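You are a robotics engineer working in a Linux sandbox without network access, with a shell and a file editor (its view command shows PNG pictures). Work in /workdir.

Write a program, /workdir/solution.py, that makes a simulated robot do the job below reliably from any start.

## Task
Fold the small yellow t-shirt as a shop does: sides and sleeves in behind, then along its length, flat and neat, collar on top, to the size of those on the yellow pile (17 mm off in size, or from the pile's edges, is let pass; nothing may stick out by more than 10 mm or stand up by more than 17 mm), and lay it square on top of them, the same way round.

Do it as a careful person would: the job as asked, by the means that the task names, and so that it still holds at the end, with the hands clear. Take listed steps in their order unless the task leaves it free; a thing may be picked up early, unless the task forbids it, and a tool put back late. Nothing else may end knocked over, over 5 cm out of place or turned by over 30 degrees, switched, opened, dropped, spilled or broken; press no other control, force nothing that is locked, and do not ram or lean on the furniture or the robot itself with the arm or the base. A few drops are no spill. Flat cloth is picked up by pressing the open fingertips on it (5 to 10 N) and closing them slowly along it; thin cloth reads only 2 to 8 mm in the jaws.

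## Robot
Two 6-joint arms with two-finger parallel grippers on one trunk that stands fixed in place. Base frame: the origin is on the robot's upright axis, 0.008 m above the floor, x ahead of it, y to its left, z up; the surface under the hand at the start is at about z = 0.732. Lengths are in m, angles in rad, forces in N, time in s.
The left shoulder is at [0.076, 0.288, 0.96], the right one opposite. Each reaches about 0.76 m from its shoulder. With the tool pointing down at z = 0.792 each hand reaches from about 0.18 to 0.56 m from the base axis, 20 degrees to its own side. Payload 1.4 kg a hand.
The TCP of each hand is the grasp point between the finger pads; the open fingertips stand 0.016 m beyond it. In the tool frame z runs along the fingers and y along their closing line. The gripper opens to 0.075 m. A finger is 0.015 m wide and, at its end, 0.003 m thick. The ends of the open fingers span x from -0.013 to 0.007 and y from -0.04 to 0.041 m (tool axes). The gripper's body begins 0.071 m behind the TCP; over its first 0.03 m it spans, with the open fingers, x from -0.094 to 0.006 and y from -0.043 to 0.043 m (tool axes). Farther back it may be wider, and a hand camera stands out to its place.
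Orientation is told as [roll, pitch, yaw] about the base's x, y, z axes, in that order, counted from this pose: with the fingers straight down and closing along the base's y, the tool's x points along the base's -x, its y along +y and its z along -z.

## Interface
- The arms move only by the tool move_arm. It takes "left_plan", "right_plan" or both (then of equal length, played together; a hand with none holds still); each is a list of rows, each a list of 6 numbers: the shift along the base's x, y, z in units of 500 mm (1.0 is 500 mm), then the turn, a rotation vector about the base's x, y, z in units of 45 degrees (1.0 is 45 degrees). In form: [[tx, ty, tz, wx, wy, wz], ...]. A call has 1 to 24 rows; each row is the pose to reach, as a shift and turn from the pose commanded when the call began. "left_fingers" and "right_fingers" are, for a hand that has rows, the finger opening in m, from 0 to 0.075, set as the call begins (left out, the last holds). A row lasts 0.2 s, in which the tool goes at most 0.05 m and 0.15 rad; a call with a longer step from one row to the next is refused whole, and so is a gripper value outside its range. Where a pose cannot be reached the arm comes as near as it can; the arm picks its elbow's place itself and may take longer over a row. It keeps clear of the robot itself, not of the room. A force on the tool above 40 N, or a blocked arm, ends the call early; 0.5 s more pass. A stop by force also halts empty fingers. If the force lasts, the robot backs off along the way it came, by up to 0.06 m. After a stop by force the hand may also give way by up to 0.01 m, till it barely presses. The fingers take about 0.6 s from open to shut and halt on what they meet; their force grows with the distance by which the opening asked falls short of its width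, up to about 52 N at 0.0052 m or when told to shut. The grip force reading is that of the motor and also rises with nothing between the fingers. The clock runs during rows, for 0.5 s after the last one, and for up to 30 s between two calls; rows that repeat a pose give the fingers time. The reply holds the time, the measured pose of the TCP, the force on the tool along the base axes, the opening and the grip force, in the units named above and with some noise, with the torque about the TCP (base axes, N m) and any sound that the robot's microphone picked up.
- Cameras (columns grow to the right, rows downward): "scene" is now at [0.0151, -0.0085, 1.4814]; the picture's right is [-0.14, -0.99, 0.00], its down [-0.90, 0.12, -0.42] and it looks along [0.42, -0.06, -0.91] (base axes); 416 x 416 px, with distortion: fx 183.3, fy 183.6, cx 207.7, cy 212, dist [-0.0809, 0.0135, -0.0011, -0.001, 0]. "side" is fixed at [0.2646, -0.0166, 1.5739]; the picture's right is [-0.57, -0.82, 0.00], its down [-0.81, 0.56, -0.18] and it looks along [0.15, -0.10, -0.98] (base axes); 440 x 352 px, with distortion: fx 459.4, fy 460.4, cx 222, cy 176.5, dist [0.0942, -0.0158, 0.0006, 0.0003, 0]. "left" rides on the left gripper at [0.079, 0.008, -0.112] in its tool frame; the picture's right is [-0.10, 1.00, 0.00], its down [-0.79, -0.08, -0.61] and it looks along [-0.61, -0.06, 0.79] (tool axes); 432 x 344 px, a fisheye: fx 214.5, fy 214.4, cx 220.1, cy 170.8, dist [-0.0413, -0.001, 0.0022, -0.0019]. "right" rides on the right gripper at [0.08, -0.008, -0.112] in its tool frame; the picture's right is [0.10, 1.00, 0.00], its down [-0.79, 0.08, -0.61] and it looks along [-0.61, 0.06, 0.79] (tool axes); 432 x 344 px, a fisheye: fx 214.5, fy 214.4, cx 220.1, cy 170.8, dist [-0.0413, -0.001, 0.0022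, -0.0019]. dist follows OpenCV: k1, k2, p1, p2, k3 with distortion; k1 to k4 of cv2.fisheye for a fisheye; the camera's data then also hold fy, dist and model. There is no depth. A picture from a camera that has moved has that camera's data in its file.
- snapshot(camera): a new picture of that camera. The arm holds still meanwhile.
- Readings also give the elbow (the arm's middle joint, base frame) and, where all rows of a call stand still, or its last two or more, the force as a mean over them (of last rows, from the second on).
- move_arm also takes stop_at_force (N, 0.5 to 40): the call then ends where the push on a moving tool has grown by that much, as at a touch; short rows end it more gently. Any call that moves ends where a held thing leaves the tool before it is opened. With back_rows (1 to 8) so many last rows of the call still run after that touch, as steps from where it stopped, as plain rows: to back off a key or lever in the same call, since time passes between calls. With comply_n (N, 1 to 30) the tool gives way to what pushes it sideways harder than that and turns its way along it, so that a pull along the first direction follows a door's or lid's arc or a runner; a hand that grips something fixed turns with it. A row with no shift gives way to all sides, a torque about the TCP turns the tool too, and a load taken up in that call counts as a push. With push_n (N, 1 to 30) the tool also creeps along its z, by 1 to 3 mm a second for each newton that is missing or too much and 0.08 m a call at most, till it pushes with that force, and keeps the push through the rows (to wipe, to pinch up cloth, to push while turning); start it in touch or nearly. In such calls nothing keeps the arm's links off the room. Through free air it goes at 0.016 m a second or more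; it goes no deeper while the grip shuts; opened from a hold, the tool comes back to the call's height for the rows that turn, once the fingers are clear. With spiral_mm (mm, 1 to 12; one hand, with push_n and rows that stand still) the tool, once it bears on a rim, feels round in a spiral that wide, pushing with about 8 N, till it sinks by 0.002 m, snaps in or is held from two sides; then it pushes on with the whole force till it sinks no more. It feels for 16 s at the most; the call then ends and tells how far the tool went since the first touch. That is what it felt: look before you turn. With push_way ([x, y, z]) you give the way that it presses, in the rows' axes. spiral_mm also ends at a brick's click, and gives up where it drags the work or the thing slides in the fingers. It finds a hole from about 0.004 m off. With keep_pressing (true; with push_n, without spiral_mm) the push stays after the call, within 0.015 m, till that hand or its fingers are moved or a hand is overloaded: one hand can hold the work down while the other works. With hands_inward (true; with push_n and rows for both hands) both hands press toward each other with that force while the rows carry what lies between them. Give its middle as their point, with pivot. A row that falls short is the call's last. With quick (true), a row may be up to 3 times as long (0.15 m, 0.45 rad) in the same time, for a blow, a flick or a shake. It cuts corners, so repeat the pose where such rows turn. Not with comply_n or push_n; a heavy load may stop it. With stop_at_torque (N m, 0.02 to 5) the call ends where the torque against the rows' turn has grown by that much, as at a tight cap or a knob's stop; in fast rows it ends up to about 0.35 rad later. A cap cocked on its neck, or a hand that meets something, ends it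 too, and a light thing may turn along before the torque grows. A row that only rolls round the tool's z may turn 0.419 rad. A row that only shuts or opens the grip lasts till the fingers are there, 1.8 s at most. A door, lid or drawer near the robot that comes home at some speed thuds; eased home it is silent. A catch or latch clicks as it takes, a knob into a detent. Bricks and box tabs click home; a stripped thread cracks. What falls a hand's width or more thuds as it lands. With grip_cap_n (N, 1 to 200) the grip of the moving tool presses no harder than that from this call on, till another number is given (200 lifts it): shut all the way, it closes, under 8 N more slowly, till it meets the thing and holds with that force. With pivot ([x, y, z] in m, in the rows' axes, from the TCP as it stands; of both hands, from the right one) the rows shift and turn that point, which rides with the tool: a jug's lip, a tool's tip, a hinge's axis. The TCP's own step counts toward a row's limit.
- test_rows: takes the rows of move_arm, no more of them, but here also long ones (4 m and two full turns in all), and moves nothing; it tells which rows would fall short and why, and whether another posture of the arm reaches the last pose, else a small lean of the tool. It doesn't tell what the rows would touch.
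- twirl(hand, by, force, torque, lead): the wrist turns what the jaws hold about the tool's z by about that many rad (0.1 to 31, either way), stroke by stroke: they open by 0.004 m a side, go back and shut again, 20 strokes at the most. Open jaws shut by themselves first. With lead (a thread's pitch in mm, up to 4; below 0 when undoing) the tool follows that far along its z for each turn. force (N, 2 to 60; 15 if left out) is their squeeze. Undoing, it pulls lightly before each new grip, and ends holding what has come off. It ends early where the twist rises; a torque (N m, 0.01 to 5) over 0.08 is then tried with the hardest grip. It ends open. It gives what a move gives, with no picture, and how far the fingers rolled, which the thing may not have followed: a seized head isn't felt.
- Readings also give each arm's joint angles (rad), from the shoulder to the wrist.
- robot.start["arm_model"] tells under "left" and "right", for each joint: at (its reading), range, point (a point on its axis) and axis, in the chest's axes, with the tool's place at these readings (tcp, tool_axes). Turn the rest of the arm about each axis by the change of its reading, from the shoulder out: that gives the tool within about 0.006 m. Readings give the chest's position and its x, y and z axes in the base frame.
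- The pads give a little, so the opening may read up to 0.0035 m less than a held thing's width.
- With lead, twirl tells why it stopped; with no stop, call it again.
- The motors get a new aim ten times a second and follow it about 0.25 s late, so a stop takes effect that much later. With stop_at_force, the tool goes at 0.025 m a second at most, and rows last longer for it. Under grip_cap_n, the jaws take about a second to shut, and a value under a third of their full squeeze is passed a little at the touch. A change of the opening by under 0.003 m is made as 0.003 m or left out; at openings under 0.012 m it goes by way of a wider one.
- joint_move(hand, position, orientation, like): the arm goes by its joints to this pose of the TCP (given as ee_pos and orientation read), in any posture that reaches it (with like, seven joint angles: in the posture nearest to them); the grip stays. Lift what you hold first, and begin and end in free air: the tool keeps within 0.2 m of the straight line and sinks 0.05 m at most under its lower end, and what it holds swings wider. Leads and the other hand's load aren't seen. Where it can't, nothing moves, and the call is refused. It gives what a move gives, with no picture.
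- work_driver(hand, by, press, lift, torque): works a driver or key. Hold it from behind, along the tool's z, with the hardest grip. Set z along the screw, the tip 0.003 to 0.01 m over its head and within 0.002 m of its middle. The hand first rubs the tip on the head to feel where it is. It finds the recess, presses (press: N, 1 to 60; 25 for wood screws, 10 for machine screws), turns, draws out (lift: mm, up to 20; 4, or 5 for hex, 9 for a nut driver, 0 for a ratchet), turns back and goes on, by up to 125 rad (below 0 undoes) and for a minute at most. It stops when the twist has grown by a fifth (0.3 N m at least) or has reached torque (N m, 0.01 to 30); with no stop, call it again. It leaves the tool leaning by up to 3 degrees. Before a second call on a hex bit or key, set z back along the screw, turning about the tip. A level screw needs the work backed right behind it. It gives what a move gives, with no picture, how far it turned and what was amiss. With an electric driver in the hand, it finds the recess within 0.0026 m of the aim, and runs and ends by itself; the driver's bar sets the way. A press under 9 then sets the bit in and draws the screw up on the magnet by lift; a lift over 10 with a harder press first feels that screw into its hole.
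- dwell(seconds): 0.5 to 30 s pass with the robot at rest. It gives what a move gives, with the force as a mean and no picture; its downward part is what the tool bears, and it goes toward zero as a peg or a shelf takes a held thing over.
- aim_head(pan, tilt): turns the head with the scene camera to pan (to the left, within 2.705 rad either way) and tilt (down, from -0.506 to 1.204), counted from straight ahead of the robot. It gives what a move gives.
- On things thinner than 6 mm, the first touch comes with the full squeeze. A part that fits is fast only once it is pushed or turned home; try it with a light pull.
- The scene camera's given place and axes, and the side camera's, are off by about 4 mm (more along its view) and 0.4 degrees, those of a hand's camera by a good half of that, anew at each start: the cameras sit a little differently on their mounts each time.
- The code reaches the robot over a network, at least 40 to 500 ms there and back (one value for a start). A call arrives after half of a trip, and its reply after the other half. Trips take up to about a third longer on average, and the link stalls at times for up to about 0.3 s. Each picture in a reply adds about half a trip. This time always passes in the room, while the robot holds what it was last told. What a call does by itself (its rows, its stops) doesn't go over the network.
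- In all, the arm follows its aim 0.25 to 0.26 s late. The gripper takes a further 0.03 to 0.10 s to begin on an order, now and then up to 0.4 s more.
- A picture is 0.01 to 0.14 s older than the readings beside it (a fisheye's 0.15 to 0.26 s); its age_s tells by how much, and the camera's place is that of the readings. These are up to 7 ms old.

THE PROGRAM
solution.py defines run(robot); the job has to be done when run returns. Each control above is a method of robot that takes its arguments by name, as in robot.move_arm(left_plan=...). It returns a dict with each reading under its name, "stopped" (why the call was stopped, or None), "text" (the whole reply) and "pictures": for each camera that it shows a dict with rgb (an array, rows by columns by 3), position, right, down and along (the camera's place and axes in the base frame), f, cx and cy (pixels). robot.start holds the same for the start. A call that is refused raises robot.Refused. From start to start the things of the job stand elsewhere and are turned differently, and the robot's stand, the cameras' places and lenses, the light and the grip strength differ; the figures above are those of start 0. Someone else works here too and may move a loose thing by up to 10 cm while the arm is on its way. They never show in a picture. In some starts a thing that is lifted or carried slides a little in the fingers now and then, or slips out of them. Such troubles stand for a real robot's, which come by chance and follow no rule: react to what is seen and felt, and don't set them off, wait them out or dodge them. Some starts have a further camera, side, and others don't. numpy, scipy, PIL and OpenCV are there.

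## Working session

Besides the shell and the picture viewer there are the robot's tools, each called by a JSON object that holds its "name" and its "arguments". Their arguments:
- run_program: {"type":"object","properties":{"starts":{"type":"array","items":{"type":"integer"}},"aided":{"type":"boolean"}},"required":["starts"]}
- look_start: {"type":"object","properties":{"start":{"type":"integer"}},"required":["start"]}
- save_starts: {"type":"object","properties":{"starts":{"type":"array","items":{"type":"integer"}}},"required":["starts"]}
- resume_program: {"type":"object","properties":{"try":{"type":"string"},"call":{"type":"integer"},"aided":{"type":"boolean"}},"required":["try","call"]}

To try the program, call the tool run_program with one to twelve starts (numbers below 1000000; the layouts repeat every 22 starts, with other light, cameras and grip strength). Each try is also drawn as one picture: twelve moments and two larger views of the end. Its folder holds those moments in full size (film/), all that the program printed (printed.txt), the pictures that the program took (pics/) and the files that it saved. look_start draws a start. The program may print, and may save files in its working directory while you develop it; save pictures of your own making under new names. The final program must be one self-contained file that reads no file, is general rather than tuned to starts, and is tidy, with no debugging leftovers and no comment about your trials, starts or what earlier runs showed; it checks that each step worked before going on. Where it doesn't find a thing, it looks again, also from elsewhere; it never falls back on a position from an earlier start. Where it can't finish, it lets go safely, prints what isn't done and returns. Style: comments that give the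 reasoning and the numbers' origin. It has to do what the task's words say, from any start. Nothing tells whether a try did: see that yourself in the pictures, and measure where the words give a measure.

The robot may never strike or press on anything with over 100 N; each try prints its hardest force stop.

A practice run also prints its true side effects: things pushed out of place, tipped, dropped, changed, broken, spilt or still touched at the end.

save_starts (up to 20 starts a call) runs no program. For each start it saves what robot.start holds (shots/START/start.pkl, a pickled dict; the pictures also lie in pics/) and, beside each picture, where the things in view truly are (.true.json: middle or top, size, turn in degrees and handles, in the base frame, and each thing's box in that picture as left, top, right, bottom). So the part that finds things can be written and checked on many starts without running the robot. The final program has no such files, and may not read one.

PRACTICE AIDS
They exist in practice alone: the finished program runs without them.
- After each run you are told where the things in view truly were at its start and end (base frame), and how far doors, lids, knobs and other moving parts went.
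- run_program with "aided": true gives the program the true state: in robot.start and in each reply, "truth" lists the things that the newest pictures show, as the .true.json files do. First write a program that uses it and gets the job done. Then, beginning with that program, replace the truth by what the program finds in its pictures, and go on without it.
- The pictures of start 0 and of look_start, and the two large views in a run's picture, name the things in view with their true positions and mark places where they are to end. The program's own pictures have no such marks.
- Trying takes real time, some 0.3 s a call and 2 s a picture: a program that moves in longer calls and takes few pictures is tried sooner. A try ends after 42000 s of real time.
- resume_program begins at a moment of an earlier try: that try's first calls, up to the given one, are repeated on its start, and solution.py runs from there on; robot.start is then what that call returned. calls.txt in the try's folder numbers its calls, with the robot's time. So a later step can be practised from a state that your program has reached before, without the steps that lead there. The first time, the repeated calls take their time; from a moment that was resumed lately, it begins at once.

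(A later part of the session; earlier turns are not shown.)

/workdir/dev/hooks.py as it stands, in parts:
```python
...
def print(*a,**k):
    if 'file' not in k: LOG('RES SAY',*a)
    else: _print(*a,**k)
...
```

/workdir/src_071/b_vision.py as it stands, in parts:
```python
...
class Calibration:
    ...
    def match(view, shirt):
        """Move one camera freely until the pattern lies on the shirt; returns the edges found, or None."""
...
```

```bash
cd /workdir && python3 - <<'E'
import glob,re,numpy as np
G=[]
for r in ['019','025','029','030','031','034','041','042','043','044','046','047','050','055','068']:
    rows=[]
    for f in sorted(glob.glob(f'runs/{r}*/log.txt')):
        t=open(f).read().splitlines()
        p=[float(l[l.index('pinched')+8:].split()[2]) for l in t if 'pinched' in l and len(l[l.index('pinched')+8:].split())>2 and re.match(r'[\d.]+$',l[l.index('pinched')+8:].split()[2])]
        s=[re.findall(r'[\d.]+',l[l.index('strip'):]) for l in t if 'strip [' in l]
        if len(p)==2 and s: rows.append((f[5:-8],p,float(s[0][1]))); G+=p
    if rows:
        m=np.median([x[2] for x in rows])
        print(r,len(rows),m,[(n,p,w-m) for n,p,w in rows if min(p)<2.65 or w-m>5])
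print(len(G),np.histogram(G,np.arange(1.25,4.5,0.2)))
E
grep -n "gap\|pinched" runs/068_start35/log.txt runs/050_start32/log.txt runs/068_start38/log.txt
```

```text
029 9 181.0 [('029_start1', [3.1, 2.6], np.float64(-17.0)), ('029_start10', [2.8, 3.1], np.float64(10.0)), ('029_start12', [1.9, 2.7], np.float64(7.0)), ('029_start13', [3.1, 2.6], np.float64(12.0))]
031 12 176.5 [('031_start10', [2.0, 3.1], np.float64(6.5)), ('031_start12', [3.8, 2.6], np.float64(-2.5)), ('031_start13', [3.3, 2.7], np.float64(15.5)), ('031_start15', [2.9, 2.5], np.float64(1.5))]
034 12 179.5 [('034_start10', [1.7, 3.1], np.float64(5.5)), ('034_start13', [3.1, 2.4], np.float64(7.5))]
041 9 181.0 [('041_start13', [3.1, 2.4], np.float64(5.0)), ('041_start7', [2.6, 3.2], np.float64(1.0))]
042 12 179.5 [('042_start10', [2.8, 3.4], np.float64(8.5)), ('042_start13', [3.1, 2.4], np.float64(6.5))]
043 10 179.0 []
044 12 177.0 [('044_start10', [2.0, 3.4], np.float64(5.0)), ('044_start13', [3.1, 2.4], np.float64(5.0))]
046 10 175.0 [('046_start16', [3.2, 3.2], np.float64(6.0))]
047 12 176.5 [('047_start10', [2.8, 3.1], np.float64(8.5)), ('047_start13', [3.1, 2.9], np.float64(5.5))]
050 12 176.0 [('050_start32', [2.1, 3.1], np.float64(-3.0))]
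055 12 176.5 []
068 12 168.0 [('068_start35', [3.7, 2.0], np.float64(9.0))]
268 (array([  0,   0,   1,   4,   1,   4,   5,  16,  85, 122,  14,   6,   4,
         4,   2,   0]), array([1.25, 1.45, 1.65, 1.85, 2.05, 2.25, 2.45, 2.65, 2.85, 3.05, 3.25,
       3.45, 3.65, 3.85, 4.05, 4.25, 4.45]))
runs/068_start35/log.txt:2:pile     t=10.1 rt=5 r tip=[ 330.4 -538.2  252.7] lag=[-3.6 -3.3 -2.3] [0. 0. 0.] F=[1.5, -1.1, 1.2] gap=75.0 gf=0.1 m=0.56 
runs/068_start35/log.txt:3:pile     t=13.3 rt=8 r tip=[  28.1 -579.7  210.1] lag=[ 3.9  1.2 -1.4] [-0.2 -0.1  0. ] F=[-0.5, -2.8, 1.2] gap=75.0 gf=0.0 m=0.25 
runs/068_start35/log.txt:9:side     t=22.3 rt=14 l tip=[224.6 112.9  85.1] lag=[-2.3 -4.2  5. ] [0.  0.  0.2] F=[-5.3, 1.6, 0.6] gap=75.0 gf=0.0 m=0.10 
runs/068_start35/log.txt:10:side     t=22.3 rt=14 r tip=[ 76.5 -48.4  79.2] lag=[ 1.1 -1.4 -0.8] [-0.1  0.  -0.3] F=[1.2, 1.6, -0.3] gap=75.0 gf=0.0 m=0.64 
runs/068_start35/log.txt:12:side     t=24.5 rt=17 l tip=[223.9 116.5  17.1] lag=[-1.9 -0.7  2.1] [-0.2  0.2  0.3] F=[7.2, -1.9, -1.1] gap=75.0 gf=0.0 m=0.11 
runs/068_start35/log.txt:13:side     t=24.5 rt=17 r tip=[ 76.4 -46.4  15.6] lag=[1.5 0.5 0.7] [ 0.1 -0.2 -0. ] F=[0.4, -1.3, 3.1] gap=75.0 gf=0.0 m=0.56 
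runs/068_start35/log.txt:14:side     t=26.8 rt=35 l tip=[224.  115.5  10.5] lag=[-2.1 -1.7 -4.6] [-0.6  0.4  0.3] F=[4.1, -0.7, 5.7] gap=75.0 gf=0.1 m=0.12 
runs/068_start35/log.txt:15:side     t=26.8 rt=35 r tip=[ 76.8 -40.8   5.8] lag=[ 3.3  5.3 -9. ] [ 1.4 -0.9  0.3] F=[0.4, -0.8, 6.4] gap=75.0 gf=0.0 m=0.55 
runs/068_start35/log.txt:16:side     t=28.8 rt=62 l tip=[205.4 137.8   9. ] lag=[  1.6 -12.2  -7.1] [-3.2 -0.2  0.8] F=[4.4, -2.9, 8.0] gap=74.8 gf=0.1 m=0.29 
runs/068_start35/log.txt:17:side     t=28.8 rt=62 r tip=[ 53.5 -18.    5.9] lag=[ 6.2  7.3 -8.7] [ 1.8 -1.6  0.1] F=[0.2, -2.3, 4.8] gap=75.0 gf=0.1 m=0.56 
runs/068_start35/log.txt:18:side     t=30.9 rt=76 l tip=[204.7 137.9  75.4] lag=[-0.7  0.2 -3.5] [ 0.5 -0.1  0.1] F=[6.4, -2.1, -2.0] gap=75.0 gf=0.3 m=0.20 
runs/068_start35/log.txt:19:side     t=30.9 rt=76 r tip=[ 54.5 -17.5  76.2] lag=[1.1 0.1 0.2] [-0.1 -0.1  0.1] F=[2.4, 1.2, -2.1] gap=75.0 gf=0.1 m=0.64 
runs/068_start35/log.txt:20:side     t=36.5 rt=80 l tip=[-276.1  502.8  229.6] lag=[-2.5 -2.   2.7] [-0.  0.  0.] F=[1.4, 4.6, 1.4] gap=75.0 gf=0.0 m=0.23 
runs/068_start35/log.txt:21:side     t=36.5 rt=80 r tip=[  27.  -579.4  210.6] lag=[ 3.   1.8 -1. ] [0.1 0.  0.4] F=[0.7, 0.3, -1.0] gap=75.0 gf=0.0 m=0.24 
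runs/068_start35/log.txt:25:side     t=41.3 rt=83 r tip=[ 314.6 -230.1   72. ] lag=[1.3 1.5 2.1] [ 0.1 -0.1  0.3] F=[-1.8, 0.0, 1.4] gap=39.9 gf=0.0 m=1.05 
runs/068_start35/log.txt:27:side     t=43.5 rt=85 r tip=[ 315.5 -229.4   11. ] lag=[2.4 1.9 3.1] [ 0.1 -0.2  0.2] F=[3.2, -0.1, -0.6] gap=39.9 gf=0.0 m=1.11 
runs/068_start35/log.txt:28:side     t=45.3 rt=96 r tip=[ 315.5 -230.1    2.3] lag=[ 2.2  1.2 -5.7] [-0.2 -0.1  0.3] F=[-4.4, -0.3, 9.5] gap=39.9 gf=0.0 m=1.11 
runs/068_start35/log.txt:29:side     t=51.6 rt=182 r tip=[ 318.  -229.8    2.4] lag=[ 4.6  0.9 -5.6] [-0.7 -0.5  0. ] F=[0.3, 1.0, 8.0] gap=3.7 gf=12.9 m=1.11 
runs/068_start35/log.txt:30:RES gap 3.7 [2]
runs/068_start35/log.txt:31:side     t=52.8 rt=199 r tip=[ 316.  -230.6   23.5] lag=[2.5 0.8 3.4] [-0.4  0.1 -0.1] F=[0.7, 0.5, -1.7] gap=3.7 gf=13.1 m=1.11 
runs/068_start35/log.txt:33:RES pinched -1 r 3.7 245 [326 221]
runs/068_start35/log.txt:34:side     t=56.6 rt=255 r tip=[337.8  23.8  16.4] lag=[ 0.6 -0.4  2.5] [-0.1 -0.2 -0.3] F=[3.1, 1.8, 0.8] gap=3.6 gf=13.4 m=0.52 
runs/068_start35/log.txt:37:side     t=58.4 rt=283 r tip=[338.2  25.2  16.7] lag=[1.4 0.8 2.8] [-0.  -0.3 -0.2] F=[-2.5, -2.3, 0.9] gap=21.6 gf=0.0 m=0.51 
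runs/068_start35/log.txt:38:side     t=60.6 rt=313 r tip=[320.6  61.8  42.1] lag=[ 2.1  1.5 -1.8] [-0.   0.1  0.3] F=[-0.9, -0.6, -1.1] gap=21.6 gf=0.0 m=0.28 
runs/068_start35/log.txt:39:side     t=62.1 rt=315 r tip=[339.3  26.1  93.2] lag=[ 2.8  1.2 -0.6] [ 0.3  0.  -0.1] F=[6.8, 3.9, 0.4] gap=21.6 gf=0.1 m=0.36 
runs/068_start35/log.txt:40:side     t=69.3 rt=320 r tip=[  46.4 -600.2  211.8] lag=[1.8 1.7 0.2] [0.1 0.1 0.1] F=[2.0, -5.3, 3.2] gap=21.6 gf=0.0 m=0.23 
runs/068_start35/log.txt:47:side2    t=75.6 rt=325 l tip=[312.7 231.5  72. ] lag=[-3.9  2.6  1.8] [-0.1 -0.1 -0.3] F=[-2.7, 0.6, 0.4] gap=39.9 gf=0.1 m=0.15 
runs/068_start35/log.txt:49:side2    t=77.8 rt=330 l tip=[314.3 229.6  12.4] lag=[-3.   0.4  4.3] [-0.2 -0.2  0.1] F=[-9.0, 3.4, 1.4] gap=39.9 gf=0.1 m=0.14 
runs/068_start35/log.txt:50:side2    t=79.6 rt=356 l tip=[319.6 230.7  10.7] lag=[ 2.1 -0.4  2. ] [-0.7 -1.5  0.2] F=[2.3, -0.8, 7.0] gap=39.9 gf=0.0 m=0.14 
runs/068_start35/log.txt:51:side2    t=81.9 rt=390 l tip=[322.1 230.3  10.8] lag=[ 4.3 -1.6  2. ] [-0.8 -1.8  0.3] F=[2.2, -1.7, 7.7] gap=2.0 gf=52.0 m=0.13 
runs/068_start35/log.txt:52:RES gap 2.0 [11]
runs/068_start35/log.txt:53:side2    t=83.2 rt=410 l tip=[315.1 228.9  19.3] lag=[-2.5 -0.6 -0.8] [-0.2 -0.3 -0. ] F=[6.0, -2.6, -0.4] gap=2.0 gf=51.9 m=0.14 
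runs/068_start35/log.txt:55:RES pinched 1 l 2.0 245 [317 221]
runs/068_start35/log.txt:56:side2    t=87.2 rt=467 l tip=[327.8 -26.4  27.9] lag=[-2.7  2.4 -0.4] [-0.2 -0.1  0.8] F=[9.9, -7.3, -2.2] gap=1.9 gf=52.1 m=0.14 
runs/068_start35/log.txt:59:side2    t=88.7 rt=493 l tip=[342.2 -38.5  30. ] lag=[-3.1  2.6  1.8] [0.  0.3 0.4] F=[-7.1, 6.4, 0.6] gap=1.9 gf=51.5 m=0.13 
runs/068_start35/log.txt:62:side2    t=90.5 rt=520 l tip=[342.3 -38.1  28.2] lag=[-2.9  2.9 -0.1] [-0.1  0.3  0.4] F=[3.7, -3.1, -1.9] gap=21.9 gf=0.1 m=0.13 
runs/068_start35/log.txt:63:side2    t=92.8 rt=544 l tip=[324.1 -75.3  56.3] lag=[-3.   1.  -1.8] [0.3 0.2 0.2] F=[-2.5, 2.0, -1.6] gap=21.9 gf=0.1 m=0.11 
runs/068_start35/log.txt:64:side2    t=94.4 rt=545 l tip=[342.8 -43.2 107.5] lag=[-4.  -1.9 -0.7] [-0.1  0.   0.1] F=[9.3, -8.7, -0.9] gap=21.9 gf=0.1 m=0.12 
runs/068_start35/log.txt:65:side2    t=102.0 rt=550 l tip=[-269.9  478.   227.8] lag=[-1.8  1.2  0.8] [0.3 0.2 0. ] F=[1.4, 3.0, 0.7] gap=21.9 gf=0.1 m=0.24 
runs/068_start35/log.txt:72:len      t=109.4 rt=556 l tip=[180.2  67.6  82.8] lag=[-5.6  2.1  2.8] [0.1 0.1 0.3] F=[-0.1, -0.4, 1.1] gap=74.8 gf=0.1 m=0.47 
runs/068_start35/log.txt:73:len      t=109.4 rt=556 r tip=[137.4 -51.3  81.6] lag=[1.5 3.8 1.7] [ 0.   0.1 -0.3] F=[1.2, 1.1, 0.7] gap=74.8 gf=0.0 m=0.79 
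runs/068_start35/log.txt:75:len      t=111.6 rt=563 l tip=[182.1  68.3  15.9] lag=[-3.6  2.2  0.9] [0.1 0.1 0.3] F=[0.6, -0.2, 2.0] gap=74.8 gf=0.1 m=0.65 
runs/068_start35/log.txt:76:len      t=111.6 rt=563 r tip=[138.4 -52.9  16.2] lag=[2.1 2.  1.3] [-0.1 -0.  -0.2] F=[-3.8, -1.7, 1.8] gap=74.8 gf=0.1 m=0.71 
runs/068_start35/log.txt:77:len      t=113.8 rt=602 l tip=[182.5  66.2   9. ] lag=[-3.9  0.1 -6.2] [-0.6  0.   0.3] F=[-1.8, 0.8, 5.2] gap=74.8 gf=0.2 m=0.66 
runs/068_start35/log.txt:78:len      t=113.8 rt=602 r tip=[139.1 -48.4   7. ] lag=[ 4.   5.6 -7.8] [ 1.  -0.5  0.1] F=[-1.2, -1.0, 6.6] gap=74.6 gf=0.1 m=0.70 
runs/068_start35/log.txt:79:len      t=116.3 rt=645 l tip=[114.8  71.2   8.3] lag=[  6.8 -10.2  -8.4] [-3.5 -2.   0.1] F=[3.9, -1.0, 7.9] gap=74.6 gf=0.1 m=0.85 
runs/068_start35/log.txt:80:len      t=116.3 rt=645 r tip=[ 88.4 -39.4   8.3] lag=[16.2 16.1 -5.9] [ 3.9 -3.2  0.1] F=[3.0, -0.8, 9.6] gap=74.5 gf=0.1 m=0.57 
runs/068_start35/log.txt:81:len      t=118.4 rt=668 l tip=[109.9  70.8  79.1] lag=[-4.7  1.3  0.8] [0.3 0.1 0. ] F=[-1.5, 0.2, -2.0] gap=74.8 gf=0.0 m=0.85 
runs/068_start35/log.txt:82:len      t=118.4 rt=668 r tip=[ 89.9 -35.7  71.9] lag=[ 2.6  3.  -6.4] [0.  0.  0.2] F=[3.8, 1.8, -1.8] gap=74.8 gf=0.1 m=0.65 
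runs/068_start35/log.txt:83:len      t=123.9 rt=671 l tip=[-252.4  484.7  229. ] lag=[-3.6  2.2  2. ] [ 0.1 -0.2 -0.1] F=[0.4, -0.4, -1.2] gap=74.8 gf=0.1 m=0.23 
runs/068_start35/log.txt:84:len      t=123.9 rt=671 r tip=[  54.3 -598.1  211.1] lag=[ 2.6  4.6 -0.6] [ 0.1 -0.3  0.2] F=[-1.4, -0.8, -0.8] gap=74.8 gf=0.1 m=0.24 
runs/068_start35/log.txt:87:len      t=129.9 rt=675 l tip=[414.   87.4  70.1] lag=[-4.9  0.3  0.2] [-0.   0.2  0. ] F=[2.7, -0.8, 0.7] gap=43.9 gf=0.1 m=0.14 
runs/068_start35/log.txt:88:len      t=129.9 rt=675 r tip=[417.4 -85.7  70.8] lag=[-1.   2.8  0.7] [-0.1  0.1 -0.2] F=[1.0, 1.0, 1.9] gap=43.9 gf=0.0 m=1.03 
runs/068_start35/log.txt:90:len      t=132.1 rt=684 l tip=[415.7  70.3  13.8] lag=[-2.8  2.8  1.7] [ 0.2 -0.3  0.3] F=[0.3, 0.9, 1.5] gap=43.9 gf=0.4 m=0.14 
runs/068_start35/log.txt:91:len      t=132.1 rt=684 r tip=[420.3 -65.9  14.1] lag=[1.9 1.9 2.1] [ 0.  -0.   0.1] F=[-3.9, -1.9, 0.9] gap=43.9 gf=0.1 m=1.01 
runs/068_start35/log.txt:92:len      t=134.0 rt=714 l tip=[419.   67.3  12. ] lag=[-0.1 -0.7 -0.6] [-0.9 -0.9 -0. ] F=[-3.8, 3.8, 6.1] gap=43.9 gf=0.2 m=0.15 
runs/068_start35/log.txt:93:len      t=134.0 rt=714 r tip=[424.5 -62.9   5.4] lag=[ 6.2  3.8 -6.4] [ 0.6 -1.1  0.3] F=[-2.9, -1.9, 5.2] gap=43.9 gf=0.2 m=1.02 
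runs/068_start35/log.txt:94:len      t=140.2 rt=834 l tip=[421.1  62.3  11.5] lag=[ 1.3 -5.8 -1.8] [-2.5 -1.5 -0.7] F=[2.9, -1.2, 7.5] gap=2.7 gf=51.7 m=0.16 
runs/068_start35/log.txt:95:len      t=140.2 rt=834 r tip=[427.  -58.7   4.8] lag=[ 9.   7.2 -6.9] [ 1.4 -1.8  0.5] F=[-4.0, -0.3, 8.0] gap=2.7 gf=12.2 m=1.02 
runs/068_start35/log.txt:96:RES gap 2.7 2.7 [11 5]
runs/068_start35/log.txt:97:len      t=141.5 rt=858 l tip=[412.8  66.3  20.8] lag=[-6.2 -0.5 -4.2] [-0.7  0.5 -0. ] F=[-0.3, -0.4, -2.7] gap=2.7 gf=51.9 m=0.15 
runs/068_start35/log.txt:98:len      t=141.5 rt=858 r tip=[421.2 -65.1  20.5] lag=[ 2.9  2.4 -4.5] [ 0.3  0.  -0.2] F=[3.5, 1.7, -3.1] gap=2.6 gf=11.9 m=0.95 
runs/068_start35/log.txt:100:len      t=143.7 rt=896 l tip=[491.6  65.8  71. ] lag=[-7.5 -0.7  1.2] [-0.8  0.8 -0.1] F=[8.3, -3.3, -1.0] gap=2.7 gf=52.8 m=0.15 
runs/068_start35/log.txt:101:len      t=143.7 rt=896 r tip=[500.5 -62.5  72.4] lag=[2.5 5.1 2.4] [ 0.6 -0.2  0.2] F=[-12.9, -2.0, -0.6] gap=2.6 gf=12.1 m=0.09 
runs/068_start35/log.txt:104:len      t=147.4 rt=965 l tip=[83.2 70.4 34.5] lag=[-2.1  1.6  0.2] [-0.5 -0.5 -0. ] F=[-0.3, -0.6, 2.7] gap=2.6 gf=51.9 m=0.45 
runs/068_start35/log.txt:105:len      t=147.4 rt=966 r tip=[ 89.  -62.2  30.9] lag=[6.3 3.4 3.1] [ 0.2 -0.1 -0.1] F=[0.3, -0.1, 3.8] gap=2.6 gf=11.7 m=0.58 
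runs/068_start35/log.txt:108:cend     t=149.2 rt=996 l tip=[332.  -59.5  34.5] lag=[-3.8  1.3  0.4] [ 0.  -0.2 -0.1] F=[2.3, 0.0, -1.3] gap=21.6 gf=0.0 m=0.46 
runs/068_start35/log.txt:109:cend     t=149.2 rt=996 r tip=[322.6  73.3  29.9] lag=[6.2 2.4 2.1] [ 0.2 -0.1 -0.1] F=[1.1, 0.3, 1.0] gap=21.6 gf=0.0 m=0.57 
runs/068_start35/log.txt:110:cend     t=151.2 rt=1026 l tip=[360.  -68.5  63.2] lag=[-3.5  0.6 -0.8] [ 0.1 -0.1 -0.1] F=[0.0, -0.2, -1.4] gap=21.6 gf=0.1 m=0.45 
runs/068_start35/log.txt:111:cend     t=151.2 rt=1026 r tip=[355.5  84.7  59.1] lag=[1.4 1.8 1.3] [0.1 0.1 0.2] F=[-0.3, -0.1, -2.9] gap=21.6 gf=0.1 m=0.50 
runs/068_start35/log.txt:112:cend     t=152.9 rt=1027 l tip=[291.5 -88.8 130.5] lag=[-3.6  0.6  0.3] [-0.2 -0.2  0.4] F=[-4.3, 0.2, -0.1] gap=21.6 gf=0.1 m=0.32 
runs/068_start35/log.txt:113:cend     t=152.9 rt=1027 r tip=[287.9 104.3 130.6] lag=[0.5 2.8 0.7] [-0.   0.1 -0. ] F=[-2.4, -0.7, -2.7] gap=21.6 gf=0.1 m=0.80 
runs/068_start35/log.txt:114:cend     t=159.6 rt=1031 l tip=[ 545.4 -510.9  227.9] lag=[-4.1  5.1  1. ] [-0.1  0.  -0.2] F=[1.0, 2.2, 0.3] gap=21.6 gf=0.1 m=0.23 
runs/068_start35/log.txt:115:cend     t=159.6 rt=1031 r tip=[373.6 605.2 212.5] lag=[0.8 3.7 0.9] [-0.1 -0.1  0.1] F=[-0.5, 3.0, -1.9] gap=21.6 gf=0.1 m=0.24 
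runs/068_start35/log.txt:119:turn     t=167.8 rt=1037 r tip=[213.3  -1.3  79.2] lag=[-3.   0.4 -0.8] [0.  0.1 0.3] F=[-2.0, -2.3, -0.7] gap=74.5 gf=0.1 m=0.30 
runs/068_start35/log.txt:121:turn     t=170.0 rt=1048 r tip=[209.5  -5.   15.8] lag=[1.4 3.2 1. ] [ 0.3 -0.2  0.2] F=[-2.1, -1.0, 1.4] gap=74.5 gf=0.0 m=0.30 
runs/068_start35/log.txt:122:turn     t=172.2 rt=1093 r tip=[209.6  -5.9   7.4] lag=[ 1.5  4.1 -7.4] [ 0.5 -0.1  0.3] F=[-2.9, -3.3, 6.6] gap=74.5 gf=0.0 m=0.30 
runs/068_start35/log.txt:123:turn     t=180.5 rt=1288 r tip=[-17.6 161.4   6.1] lag=[-3.2  3.3 -9.3] [-0.1  0.9 -0.5] F=[-9.4, -0.2, 8.4] gap=74.5 gf=0.1 m=0.39 
runs/068_start35/log.txt:124:turn     t=182.5 rt=1317 r tip=[-19.  158.8  80.4] lag=[1.7 2.4 4.2] [-0.2 -0.1 -0. ] F=[-9.4, -2.9, -0.7] gap=74.5 gf=0.0 m=0.37 
runs/068_start35/log.txt:125:turn     t=189.4 rt=1321 r tip=[341.9 607.3 210.9] lag=[ 2.2  1.3 -0.6] [-0.2  0.1  0.4] F=[-0.3, -3.1, 1.9] gap=74.5 gf=0.1 m=0.24 
runs/068_start35/log.txt:129:turn     t=195.4 rt=1326 r tip=[219.1   6.9  81.2] lag=[4.7 3.1 1.2] [-0.  -0.2  0.1] F=[7.7, 1.9, 0.0] gap=74.5 gf=0.0 m=0.05 
runs/068_start35/log.txt:131:turn     t=197.6 rt=1336 r tip=[216.5   5.7  17.5] lag=[2.  2.8 2.5] [-0.3 -0.1 -0.2] F=[-9.6, -3.1, 1.8] gap=74.5 gf=0.1 m=0.09 
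runs/068_start35/log.txt:132:turn     t=199.9 rt=1388 r tip=[215.8   5.5  11.7] lag=[ 1.3  2.8 -3.3] [-0.2  0.  -0.2] F=[5.6, 0.7, 5.3] gap=74.5 gf=0.3 m=0.10 
runs/068_start35/log.txt:133:turn     t=206.8 rt=1552 r tip=[ 424.1 -230.    12.7] lag=[ 8.4  4.8 -2. ] [ 0.2 -1.7  0.3] F=[-1.0, 2.1, 6.9] gap=74.5 gf=0.0 m=0.10 
runs/068_start35/log.txt:134:turn     t=208.9 rt=1579 r tip=[ 424.  -227.6   81.2] lag=[ 0.7  2.3 -1.6] [ 0.   0.2 -0.1] F=[13.2, -3.2, 0.0] gap=74.5 gf=0.1 m=0.10 
runs/068_start35/log.txt:135:turn     t=213.6 rt=1582 r tip=[-109.1 -470.3  213.7] lag=[1.5 1.6 2.2] [-0.2  0.1  0.2] F=[0.5, -2.8, 1.1] gap=74.5 gf=0.1 m=0.23 
runs/068_start35/log.txt:140:pile2    t=219.0 rt=1586 r tip=[263.4 -22.1 212.7] lag=[0.9 3.6 1.8] [-0.1  0.2  0.1] F=[-3.2, 4.5, -3.3] gap=74.5 gf=0.0 m=0.54 
runs/068_start35/log.txt:141:pile2    t=222.2 rt=1589 r tip=[  -6.7 -176.6  169.1] lag=[0.5 1.1 1.8] [-0.   0.1 -0.2] F=[0.7, -3.2, 1.6] gap=74.5 gf=0.1 m=0.23 
runs/068_start35/log.txt:143:packet   t=228.6 rt=1593 r tip=[191.4 -19.7 255.3] lag=[1.9 0.  4.1] [-0.2  0.2  0. ] F=[-9.8, 4.5, -3.2] gap=74.5 gf=0.1 m=0.36 
runs/068_start35/log.txt:144:packet   t=233.4 rt=1596 r tip=[-307.9 -227.5  210.4] lag=[ 2.3  2.8 -1.2] [-0.1 -0.1 -0.2] F=[1.4, -2.3, 1.0] gap=74.5 gf=0.1 m=0.24 
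< truncated lines 106-275 >
....1] F=[0.8, -0.5, 1.7] gap=40.0 gf=0.1 m=0.91 
runs/068_start38/log.txt:11:side     t=26.2 rt=23 r tip=[ 320.1 -229.     3.1] lag=[ 1.1  2.1 -4.8] [ 0.2 -0.2  0.1] F=[0.4, 1.5, 8.9] gap=39.8 gf=0.1 m=0.91 
runs/068_start38/log.txt:12:side     t=28.3 rt=40 r tip=[ 325.4 -224.7    3.3] lag=[ 6.8  5.1 -4.5] [ 0.8 -1.4  0.2] F=[-2.5, -1.9, 7.3] gap=3.3 gf=56.3 m=0.91 
runs/068_start38/log.txt:13:RES gap 3.3 [3]
runs/068_start38/log.txt:14:side     t=29.6 rt=53 r tip=[ 318.8 -229.9   22. ] lag=[-0.2  1.5  2. ] [-0.   0.1  0. ] F=[2.9, 3.2, -1.6] gap=3.3 gf=56.5 m=0.90 
runs/068_start38/log.txt:16:RES pinched -1 r 3.3 245 [327 217]
runs/068_start38/log.txt:17:side     t=34.0 rt=105 r tip=[342.7  14.6  17.4] lag=[-0.5  0.4  2.6] [ 0.1 -0.  -0.4] F=[5.9, 6.1, -0.8] gap=3.1 gf=56.4 m=0.10 
runs/068_start38/log.txt:20:side     t=36.0 rt=129 r tip=[343.4  15.7  18. ] lag=[0.4 1.3 3.2] [ 0.2 -0.1 -0.3] F=[-4.5, -2.4, 0.5] gap=22.0 gf=0.0 m=0.09 
runs/068_start38/log.txt:21:side     t=38.4 rt=154 r tip=[325.   51.4  44. ] lag=[ 0.   1.3 -0.7] [-0.   0.2  0.1] F=[-0.5, -0.2, -1.4] gap=22.0 gf=0.1 m=0.08 
runs/068_start38/log.txt:22:side     t=40.1 rt=156 r tip=[344.9  16.2  97.6] lag=[2.  1.4 2.8] [ 0.1 -0.1  0. ] F=[-6.6, -6.6, 0.7] gap=22.0 gf=0.1 m=0.08 
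runs/068_start38/log.txt:23:side     t=48.1 rt=161 r tip=[  47.6 -711.7  218.3] lag=[1.5 1.4 0.5] [-0.   0.1 -0. ] F=[0.3, -2.0, 0.9] gap=22.0 gf=0.0 m=0.24 
runs/068_start38/log.txt:30:side2    t=53.6 rt=165 l tip=[317.8 230.2  72.1] lag=[-0.9 -0.3  2. ] [-0.  -0.3 -0.2] F=[-1.1, 0.6, 0.9] gap=40.0 gf=0.0 m=0.72 
runs/068_start38/log.txt:32:side2    t=56.0 rt=170 l tip=[318.6 230.3   9.5] lag=[-0.1 -0.5  1.5] [-0.1 -0.2 -0.1] F=[-2.9, 0.2, 2.2] gap=40.0 gf=0.1 m=0.80 
runs/068_start38/log.txt:33:side2    t=57.9 rt=187 l tip=[321.  231.    4.7] lag=[ 2.3 -0.4 -3.4] [-0.1 -0.7 -0.1] F=[-1.2, -0.4, 6.1] gap=40.0 gf=0.0 m=0.81 
runs/068_start38/log.txt:34:side2    t=60.0 rt=221 l tip=[326.3 229.7   4.6] lag=[ 6.8 -2.8 -3.6] [-0.9 -1.8 -0.4] F=[-2.0, -0.5, 8.2] gap=3.1 gf=55.7 m=0.81 
runs/068_start38/log.txt:35:RES gap 3.1 [5]
runs/068_start38/log.txt:36:side2    t=61.4 rt=244 l tip=[319.3 229.8  20.6] lag=[ 0.4 -1.   0.6] [-0.5 -0.3 -0.2] F=[3.7, -0.4, -3.0] gap=3.1 gf=56.3 m=0.79 
runs/068_start38/log.txt:38:RES pinched 1 l 3.1 245 [321 220]
runs/068_start38/log.txt:39:side2    t=65.6 rt=317 l tip=[338.6 -21.2  23.1] lag=[-1.   0.6  1. ] [-0.1  0.   0.6] F=[-6.1, 2.8, 0.9] gap=3.1 gf=55.7 m=0.84 
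runs/068_start38/log.txt:42:side2    t=67.3 rt=348 l tip=[341.8 -20.6  23.1] lag=[0.  0.8 0.9] [-0.1  0.   0.7] F=[-4.6, 2.9, 1.1] gap=3.1 gf=55.5 m=0.81 
runs/068_start38/log.txt:45:side2    t=69.7 rt=396 l tip=[342.  -20.2  23.6] lag=[0.2 1.2 1.4] [-0.1 -0.   0.9] F=[2.1, -1.4, 0.5] gap=22.0 gf=0.2 m=0.82 
runs/068_start38/log.txt:46:side2    t=72.0 rt=431 l tip=[324.9 -56.4  50.7] lag=[ 1.4  0.2 -1.4] [-0.1 -0.  -0.1] F=[-0.7, 0.3, -0.9] gap=22.0 gf=0.0 m=0.82 
runs/068_start38/log.txt:47:side2    t=73.6 rt=432 l tip=[342.2 -20.1 100.7] lag=[ 0.5  1.2 -1.4] [ 0.  -0.   0.4] F=[-6.0, 3.5, -0.7] gap=22.0 gf=0.0 m=0.67 
runs/068_start38/log.txt:48:side2    t=79.0 rt=435 l tip=[-144.9  401.9  221.8] lag=[ 0.1 -0.2 -0.2] [ 0.2  0.  -0.2] F=[0.2, 3.6, 1.4] gap=22.0 gf=0.1 m=0.24 
runs/068_start38/log.txt:54:len      t=88.1 rt=443 l tip=[420.2  82.7  70.5] lag=[ 1.4 -0.4  0.5] [-0.1  0.2  0.2] F=[-9.1, 0.8, 0.4] gap=44.0 gf=0.1 m=0.08 
runs/068_start38/log.txt:55:len      t=88.1 rt=443 r tip=[415.9 -80.6  72.9] lag=[-2.4  2.7  2.9] [ 0.2  0.1 -0.2] F=[-1.4, -1.1, 0.2] gap=44.0 gf=0.1 m=0.50 
runs/068_start38/log.txt:57:len      t=90.5 rt=450 l tip=[420.7  62.4  15.4] lag=[ 1.7 -0.8  3.5] [ 0.2  0.1 -0. ] F=[-10.3, 3.0, 1.1] gap=44.0 gf=0.1 m=0.07 
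runs/068_start38/log.txt:58:len      t=90.5 rt=450 r tip=[417.1 -61.   14.4] lag=[-1.2  2.   2.4] [0.1 0.1 0.2] F=[-9.3, -5.4, 2.0] gap=44.0 gf=0.0 m=0.44 
runs/068_start38/log.txt:59:len      t=92.5 rt=480 l tip=[422.7  60.4   7.3] lag=[ 3.2 -3.  -4.8] [-1.  -0.5 -0.3] F=[3.0, -0.2, 5.1] gap=44.0 gf=0.5 m=0.09 
runs/068_start38/log.txt:60:len      t=92.5 rt=480 r tip=[420.4 -57.5   7.2] lag=[ 2.6  4.7 -4.9] [ 0.8 -0.9  0.1] F=[-5.3, -2.8, 5.5] gap=44.0 gf=0.0 m=0.45 
runs/068_start38/log.txt:61:len      t=98.9 rt=604 l tip=[425.   55.6   6.2] lag=[ 4.3 -7.8 -6.1] [-2.4 -0.7 -0.5] F=[-2.3, 0.1, 7.8] gap=5.5 gf=9.5 m=0.09 
runs/068_start38/log.txt:62:len      t=98.9 rt=604 r tip=[424.6 -50.    6.1] lag=[ 8.  10.8 -6.1] [ 2.3 -2.3  0.4] F=[0.3, 0.0, 8.9] gap=5.5 gf=8.6 m=0.44 
runs/068_start38/log.txt:63:RES gap 5.5 5.5 [6 6]
runs/068_start38/log.txt:64:len      t=100.6 rt=642 l tip=[419.   60.3  21.3] lag=[-0.3 -2.4 -3.7] [-0.4  0.4 -0.1] F=[12.8, -2.3, -1.7] gap=5.3 gf=7.6 m=0.09 
runs/068_start38/log.txt:65:len      t=100.6 rt=642 r tip=[419.  -59.6  18.6] lag=[ 0.8  3.1 -6.3] [ 0.3 -0.5 -0. ] F=[3.7, 2.1, -1.8] gap=5.3 gf=7.7 m=0.41 
runs/068_start38/log.txt:67:len      t=102.7 rt=681 l tip=[478.9  59.4  71.9] lag=[-0.5 -3.1  1.9] [-0.6  0.6 -0.3] F=[-11.8, 3.0, -0.1] gap=5.1 gf=6.1 m=0.08 
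runs/068_start38/log.txt:68:len      t=102.7 rt=681 r tip=[476.6 -58.9  72. ] lag=[-1.2  4.1  2. ] [0.4 0.1 0.2] F=[-6.0, -1.9, 1.0] gap=5.3 gf=7.2 m=0.09 
runs/068_start38/log.txt:71:len      t=106.6 rt=749 l tip=[69.8 49.7 30.4] lag=[ 3.2 -2.5  1.2] [-0.5 -0.4  0. ] F=[-0.5, 0.0, 2.0] gap=3.1 gf=55.6 m=0.12 
runs/068_start38/log.txt:72:len      t=106.6 rt=749 r tip=[ 69.3 -67.4  30.1] lag=[1.3 6.3 1.2] [ 0.5 -0.4 -0.3] F=[1.6, 2.2, 1.2] gap=3.1 gf=55.9 m=0.89 
runs/068_start38/log.txt:75:cend     t=108.7 rt=790 l tip=[324.8 -51.4  30.5] lag=[ 2.5 -2.8  1.3] [-0.5 -0.2  0. ] F=[-0.9, -0.1, 1.2] gap=22.0 gf=0.0 m=0.12 
runs/068_start38/log.txt:76:cend     t=108.7 rt=790 r tip=[328.1  66.   29.6] lag=[0.9 5.6 0.6] [ 0.5 -0.2  0.1] F=[-0.2, 0.5, 1.8] gap=22.0 gf=0.0 m=0.89 
runs/068_start38/log.txt:77:cend     t=110.8 rt=821 l tip=[355.  -62.6  60.1] lag=[ 1.3 -1.   0.9] [-0.2  0.4 -0.1] F=[0.1, -0.5, -3.0] gap=22.0 gf=0.0 m=0.10 
runs/068_start38/log.txt:78:cend     t=110.8 rt=821 r tip=[358.7  79.7  58.7] lag=[-1.9  2.3 -0.3] [ 0.  -0.   0.2] F=[0.4, 0.0, -3.0] gap=22.0 gf=0.0 m=0.81 
runs/068_start38/log.txt:79:cend     t=112.5 rt=822 l tip=[287.8 -81.5 132.2] lag=[-0.3 -2.2  2.2] [-0.2  0.  -0.1] F=[-4.4, 1.0, 0.2] gap=22.0 gf=0.0 m=0.10 
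runs/068_start38/log.txt:80:cend     t=112.5 rt=822 r tip=[288.4 100.7 128.8] lag=[-0.2  1.2 -1.1] [-0.2  0.1 -0.1] F=[-0.5, -0.2, -1.9] gap=22.0 gf=0.1 m=1.03 
runs/068_start38/log.txt:81:cend     t=119.4 rt=826 l tip=[ 517.4 -408.3  222.9] lag=[ 1.1 -0.6  0.9] [-0.   0.1  0. ] F=[0.1, -1.1, -1.2] gap=22.0 gf=0.0 m=0.23 
runs/068_start38/log.txt:82:cend     t=119.4 rt=826 r tip=[356.7 711.1 219.5] lag=[-1.   1.3  1.7] [ 0.2 -0.1  0.1] F=[0.5, 1.9, -0.2] gap=22.0 gf=0.1 m=0.23 
runs/068_start38/log.txt:86:turn     t=130.1 rt=833 r tip=[218.4  -3.1  80.2] lag=[-0.4  2.5  0.3] [ 0.2  0.  -0.2] F=[-5.0, -6.6, 0.1] gap=75.0 gf=0.0 m=0.08 
runs/068_start38/log.txt:88:turn     t=132.5 rt=842 r tip=[220.1  -2.8  16.4] lag=[-2.1  2.5  1.4] [ 0.2 -0.1 -0. ] F=[1.0, 3.5, 1.1] gap=75.0 gf=0.1 m=0.10 
runs/068_start38/log.txt:89:turn     t=134.9 rt=893 r tip=[219.8  -2.3   8.7] lag=[-2.   2.3 -6.3] [-0.2 -0.1  0.1] F=[-3.6, -5.5, 6.0] gap=75.0 gf=0.0 m=0.10 
runs/068_start38/log.txt:90:turn     t=142.1 rt=1056 r tip=[-12.9 165.6   7.4] lag=[-8.6  8.7 -8. ] [1.7 1.5 0.6] F=[2.0, 3.8, 7.2] gap=75.0 gf=0.0 m=0.12 
runs/068_start38/log.txt:91:turn     t=144.2 rt=1083 r tip=[-11.2 164.7  80.3] lag=[-1.5  1.2  2.9] [-0.   0.1 -0. ] F=[-1.7, 0.0, -1.6] gap=75.0 gf=0.0 m=0.10 
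runs/068_start38/log.txt:92:turn     t=149.8 rt=1086 r tip=[327.5 710.9 218.5] lag=[-1.7  1.6  0.8] [ 0.1  0.2 -0.1] F=[0.2, -2.6, 0.3] gap=75.0 gf=0.0 m=0.23 
runs/068_start38/log.txt:97:pile2    t=155.8 rt=1091 r tip=[253.9 -30.2 208.5] lag=[-3.5  2.9 -1.9] [0.1 0.2 0.2] F=[1.0, -1.7, 1.4] gap=75.0 gf=0.0 m=0.58 
runs/068_start38/log.txt:98:pile2    t=159.4 rt=1093 r tip=[ -16.6 -259.5  175.8] lag=[-2.6  1.6  2.7] [-0.  -0.  -0.1] F=[-0.6, 1.8, -0.9] gap=75.0 gf=0.1 m=0.23 
runs/068_start38/log.txt:100:packet   t=166.8 rt=1098 r tip=[257.7 -17.2 213.8] lag=[-3.1  1.8 -1.2] [-0.   0.1  0.3] F=[6.8, 2.3, 1.9] gap=75.0 gf=0.1 m=0.16 
runs/068_start38/log.txt:101:packet   t=172.9 rt=1102 r tip=[-359.5 -288.7  217.9] lag=[-2.6  1.3  0.2] [-0.1 -0.  -0.2] F=[1.3, -2.1, 0.2] gap=75.0 gf=0.1 m=0.24 
runs/068_start38/log.txt:104:packet   t=178.1 rt=1105 r tip=[127.6 -60.8  92.6] lag=[-2.3  2.7  2.6] [0.  0.1 0.1] F=[-2.1, -0.2, 1.4] gap=55.0 gf=0.1 m=0.66 
runs/068_start38/log.txt:106:packet   t=180.4 rt=1113 r tip=[128.5 -61.8  17.8] lag=[-1.2  2.   1.8] [ 0.   0.  -0.1] F=[0.1, 0.5, 2.5] gap=55.0 gf=0.2 m=0.89 
runs/068_start38/log.txt:107:packet   t=182.4 rt=1143 r tip=[128.1 -62.1   7.4] lag=[-1.4  1.6 -8.6] [ 0.   0.  -0.1] F=[-0.8, -0.3, 2.1] gap=55.0 gf=0.0 m=0.92 
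runs/068_start38/log.txt:108:packet   t=184.9 rt=1192 r tip=[130.8 -58.9   5.4] lag=[  0.    5.5 -10.8] [ 1.  -0.4  0.2] F=[3.6, 0.1, 7.3] gap=6.2 gf=55.6 m=0.94 
runs/068_start38/log.txt:109:RES gap 6.2 [5]
runs/068_start38/log.txt:110:packet   t=186.5 rt=1227 r tip=[127.9 -60.8  31.2] lag=[-2.1  2.7  1. ] [0.5 0.1 0.2] F=[0.4, -0.6, -1.2] gap=6.2 gf=55.5 m=0.86 
runs/068_start38/log.txt:111:drag     t=190.4 rt=1326 r tip=[244.8 -14.1  50.2] lag=[-1.1  2.1  0.2] [ 0.2 -0.3  0.2] F=[-0.1, 1.5, -0.8] gap=6.2 gf=56.6 m=0.72 
runs/068_start38/log.txt:115:drag     t=193.4 rt=1410 r tip=[208.6 -21.6  43.5] lag=[-0.1  2.6  1.4] [ 0.  -0.4  0.5] F=[3.6, -0.2, -1.2] gap=5.9 gf=55.6 m=0.87 
runs/068_start38/log.txt:119:drag     t=196.2 rt=1492 r tip=[191.3 -44.1  34.8] lag=[0.1 1.9 1. ] [-0.1 -0.4  0.7] F=[2.8, -0.7, -1.0] gap=5.9 gf=55.8 m=0.90 
runs/068_start38/log.txt:123:drag     t=199.2 rt=1572 r tip=[147.9 -42.2  26.7] lag=[-0.7  0.8  1.4] [-0.2 -0.5  0.6] F=[3.0, -0.4, -1.2] gap=5.9 gf=56.5 m=0.67 
runs/068_start38/log.txt:127:drag     t=201.8 rt=1637 r tip=[144.2 -60.3  20.8] lag=[0.2 0.8 0.8] [-0.1 -0.4  0.5] F=[2.0, 0.0, -0.1] gap=5.9 gf=56.3 m=0.71 
runs/068_start38/log.txt:131:drag     t=204.4 rt=1698 r tip=[143.4 -60.   20.7] lag=[-0.6  1.1  0.7] [-0.  -0.2  0.4] F=[-0.9, 2.2, 0.2] gap=29.9 gf=0.0 m=0.70 
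runs/068_start38/log.txt:132:drag     t=206.5 rt=1728 r tip=[121.3 -81.5  49.9] lag=[-1.9  1.6 -0.1] [ 0.1  0.2 -0.1] F=[-0.5, 0.7, -2.4] gap=29.9 gf=0.1 m=0.75 
runs/068_start38/log.txt:133:drag     t=208.1 rt=1729 r tip=[121.3 -81.2  50.3] lag=[-1.9  1.8  0.3] [ 0.2  0.3 -0.1] F=[-0.5, -0.1, -2.0] gap=39.8 gf=0.1 m=0.75 
runs/068_start38/log.txt:134:drag     t=209.8 rt=1730 r tip=[119.3 -79.8 121.2] lag=[-1.9  1.6  0.9] [-0.1 -0.   0. ] F=[0.5, 0.1, -1.4] gap=39.8 gf=0.0 m=0.51 
runs/068_start38/log.txt:135:drag     t=212.2 rt=1731 r tip=[ -17.7 -262.   172.1] lag=[-3.6 -0.  -0.4] [-0.3 -0.1 -0.3] F=[0.4, 4.5, -2.5] gap=39.8 gf=0.0 m=0.24 
runs/068_start38/log.txt:137:pat      t=215.9 rt=1734 r tip=[-84.1 -38.7  81.8] lag=[-1.   1.4  1.7] [ 0.1 -0.  -0.3] F=[1.3, 0.1, 1.1] gap=49.9 gf=0.0 m=0.62 
runs/068_start38/log.txt:138:pat      t=217.6 rt=1740 r tip=[-83.4 -37.7  20.6] lag=[-0.2  2.4  2.5] [ 0.  -0.1 -0.1] F=[-0.9, -0.7, 1.1] gap=49.9 gf=0.1 m=0.76 
runs/068_start38/log.txt:139:pat      t=219.3 rt=1766 r tip=[-84.5 -37.9  16.9] lag=[-1.3  2.2 -1.2] [ 0.1 -0.1 -0.1] F=[0.0, 0.4, 1.6] gap=49.9 gf=0.1 m=0.75 
runs/068_start38/log.txt:140:pat      t=221.2 rt=1785 r tip=[-83.6 -38.   86.1] lag=[-0.4  2.1  6. ] [ 0.1  0.  -0.1] F=[-0.2, 0.1, -2.1] gap=49.9 gf=0.1 m=0.60 
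runs/068_start38/log.txt:142:pat      t=223.3 rt=1787 r tip=[-86.1  41.1  81.9] lag=[-2.9  1.4  1.8] [0.1 0.2 0.1] F=[2.7, 0.1, 0.2] gap=49.9 gf=0.0 m=0.62 
runs/068_start38/log.txt:143:pat      t=225.0 rt=1794 r tip=[-84.2  41.1  20.3] lag=[-1.1  1.1  2.2] [ 0.2  0.1 -0. ] F=[-1.2, 0.1, 1.9] gap=49.9 gf=0.1 m=0.76 
runs/068_start38/log.txt:144:pat      t=226.9 rt=1823 r tip=[-84.5  40.7  16.4] lag=[-1.4  0.7 -1.7] [ 0.2  0.1 -0.1] F=[0.1, 0.7, 0.8] gap=49.9 gf=0.1 m=0.75 
runs/068_start38/log.txt:145:pat      t=228.8 rt=1840 r tip=[-85.2  40.2  87.3] lag=[-2.1  0.3  7.2] [ 0.1  0.3 -0.1] F=[0.1, 0.4, -1.7] gap=49.9 gf=0.0 m=0.60 
runs/068_start38/log.txt:147:pat      t=231.4 rt=1843 r tip=[65.9 41.4 79.8] lag=[-1.   1.5 -0.2] [ 0.2 -0.3 -0.1] F=[-3.4, 1.4, -1.1] gap=49.9 gf=0.1 m=0.45 
runs/068_start38/log.txt:148:pat      t=233.2 rt=1848 r tip=[65.6 41.3 17.8] lag=[-1.3  1.4 -0.2] [ 0.3 -0.1 -0.1] F=[1.1, 0.5, 0.9] gap=49.9 gf=0.1 m=0.65 
runs/068_start38/log.txt:149:pat      t=234.9 rt=1873 r tip=[64.7 41.2 11.3] lag=[-2.1  1.4 -6.7] [ 0.2  0.  -0.1] F=[-0.4, 0.7, 0.5] gap=49.9 gf=0.1 m=0.67 
runs/068_start38/log.txt:150:pat      t=237.1 rt=1900 r tip=[64.  41.2 85.6] lag=[-2.9  1.5  5.5] [ 0.2  0.1 -0. ] F=[-2.4, -0.1, -1.7] gap=49.9 gf=0.0 m=0.42 
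runs/068_start38/log.txt:152:pat      t=239.2 rt=1902 r tip=[ 64.6 -39.1  82.7] lag=[-2.4  1.1  2.6] [ 0.1 -0.1 -0.2] F=[-0.4, 0.7, 0.6] gap=49.9 gf=0.0 m=0.43 
runs/068_start38/log.txt:153:pat      t=240.9 rt=1908 r tip=[ 64.8 -39.7  20. ] lag=[-2.1  0.5  1.9] [ 0.1  0.  -0.2] F=[-5.2, 1.8, 1.3] gap=49.9 gf=0.0 m=0.64 
runs/068_start38/log.txt:154:pat      t=242.6 rt=1943 r tip=[ 65.3 -39.7  13.4] lag=[-1.6  0.4 -4.7] [ 0.1  0.  -0.1] F=[-1.3, 0.1, 0.7] gap=49.9 gf=0.0 m=0.66 
runs/068_start38/log.txt:155:pat      t=244.5 rt=1973 r tip=[ 65.1 -39.6  85.7] lag=[-1.9  0.6  5.6] [0.1 0.1 0. ] F=[-1.4, -0.3, -2.1] gap=49.9 gf=0.0 m=0.42 
runs/068_start38/log.txt:157:pat      t=248.5 rt=1976 r tip=[-234.8 -262.3  174.1] lag=[-0.5 -0.7  1.6] [ 0.1  0.2 -0. ] F=[0.7, -0.2, -0.3] gap=49.9 gf=0.0 m=0.23 
runs/068_start38/log.txt:158:laid     t=251.5 rt=1978 r tip=[257.5 -18.4 217.2] lag=[-2.4  1.8  2.1] [0.3 0.1 0.1] F=[2.8, -0.4, 2.4] gap=74.8 gf=0.1 m=0.53 
runs/068_start38/log.txt:159:laid     t=255.0 rt=1981 r tip=[ -16.4 -261.   174.6] lag=[-2.1  0.9  2. ] [-0.2 -0.1 -0.1] F=[0.4, 2.3, -1.6] gap=74.8 gf=0.0 m=0.23 
runs/068_start38/log.txt:164:laid     t=256.6 rt=1982 l tip=[-68.  869.7 177.5] lag=[ 0.7 -0.2  0.7] [-0.   0.1  0. ] F=[0.2, 0.3, 0.2] gap=40.0 gf=0.0 m=0.23 
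runs/068_start38/log.txt:165:laid     t=256.6 rt=1982 r tip=[ -16.4 -261.1  174.6] lag=[-2.1  0.8  2. ] [-0.2 -0.1 -0.1] F=[-0.2, 0.5, 0.0] gap=39.8 gf=0.1 m=0.23 
runs/068_start38/log.txt:166:laid     t=258.5 rt=1983 l tip=[-67.  868.9 247.9] lag=[ 0.8 -1.   0.3] [ 0.2  0.1 -0.1] F=[-1.2, -1.6, -1.5] gap=40.0 gf=0.1 m=0.10 
runs/068_start38/log.txt:167:laid     t=258.5 rt=1983 r tip=[ -19.4 -261.7  245.1] lag=[-3.1 -0.2  0.6] [ 0.1 -0.   0.1] F=[0.4, -3.6, 2.1] gap=39.8 gf=0.0 m=0.10 
runs/068_start38/log.txt:168:laid     t=260.0 rt=1984 l tip=[-68.  868.3 179. ] lag=[ 0.4 -1.7  2.2] [ 0.3 -0.3 -0. ] F=[-1.1, 0.3, 1.1] gap=40.0 gf=0.1 m=0.24 
runs/068_start38/log.txt:169:laid     t=260.0 rt=1984 r tip=[ -18.2 -260.5  176. ] lag=[-3.9  1.6  3.4] [-0.1 -0.1 -0.2] F=[-0.5, 0.0, 0.8] gap=39.8 gf=0.0 m=0.23 
```

```bash
cd /workdir && cat > dev/exp_cuff.py <<'E'
import numpy as np
from scipy.spatial.transform import Rotation
HAND, OUT, LEAN, SIGN = "left", 0.0, 0.0, 1
def run(robot):
    r = robot.start
    A = Rotation.from_euler("xyz", r[HAND + "_orientation"]).as_matrix() @ np.diag([-1., 1, -1])
    y = A[:, 1] * SIGN                     # toward the outer finger
    print("y", y.round(3), "z", A[:, 2].round(3))
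    def mv(rows, **k):
        r = robot.move_arm(**{HAND + "_plan": rows}, **k)
        B = Rotation.from_euler("xyz", r[HAND + "_orientation"]).as_matrix() @ np.diag([-1., 1, -1])
        print(np.round(np.array(r[HAND + "_ee_pos"]) * 1e3, 1), "yz %.3f" % (B[2, 1] * SIGN), "gap", r[HAND + "_finger_gap"], r[HAND + "_ft_force"])
    if OUT or LEAN:
        w = np.cross([0, 0, 1.], y) * LEAN  # lowers the outer finger
        tip = A[:, 2] * 0.016
        mv([list((y * OUT - np.cross(w, tip)) / 0.5) + list(w / (np.pi / 4))])
    P = {"push_n": 5, "push_way": [0, 0, -1]}
    mv([[0] * 6] * 5, **P)
    robot.snapshot(camera=HAND)
    mv([[0] * 6] * 3, **{HAND + "_fingers": 0.0}, **P)
    robot.snapshot(camera=HAND)
    mv([[0, 0, 0.025, 0, 0, 0], [0, 0, 0.05, 0, 0, 0]])
    robot.snapshot(camera=HAND)
    raise SystemExit("experiment only")
E
cp dev/exp_cuff.py solution.py
```

```text
(no output)
```

{"name": "resume_program", "arguments": {"try": "071_start776767", "call": 79}}

```text
start 776767: the program crashed; ended at 124 s after 6 calls; force stops 0; side effects: ww tee is still touched; picture: runs/073_start776767/film.png
truly, at the start (base frame, m): small yellow t-shirt middle [0.483, -0.062, 0.734], its own corners (two of the hem, then the upper outer ends) [[0.211, -0.15, 0.733], [0.313, 0.167, 0.734], [0.669, 0.144, 0.734], [0.515, -0.337, 0.734]], the middle of its top edge [0.676, -0.124, 0.733], 100% lying open; folded yellow t-shirt middle [0.396, -0.555, 0.763], turned -128.0 degrees; folded yellow t-shirt middle [0.405, -0.553, 0.742], turned -131.0 degrees
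truly, at the end (base frame, m): small yellow t-shirt middle [0.483, -0.005, 0.736], its own corners (two of the hem, then the upper outer ends) [[0.243, 0.0, 0.739], [0.308, 0.195, 0.733], [0.658, 0.147, 0.753], [0.601, -0.01, 0.748]], the middle of its top edge [0.661, -0.097, 0.733], 76% lying open; face mask box middle [0.919, 0.262, 0.777], turned -99.0 degrees; hair net box middle [0.93, 0.336, 0.769], turned -101.0 degrees; folded yellow t-shirt middle [0.396, -0.555, 0.763], turned -128.0 degrees; folded yellow t-shirt middle [0.405, -0.553, 0.742], turned -131.0 degrees; heel strap box middle [0.941, 0.41, 0.762], turned -97.0 degrees
y [-0.225  0.974  0.029] z [ 0.453  0.131 -0.882]
[628.4 137.7 744.7] yz 0.021 gap 0.0398 [-0.5, 0.3, 5.6]
[631.4 135.3 744.8] yz 0.017 gap 0.0028 [-6.3, 1.2, 7.1]
[623.6 138.1 758.7] yz 0.035 gap 0.0028 [8.7, -1.7, -1.8]
experiment only
```

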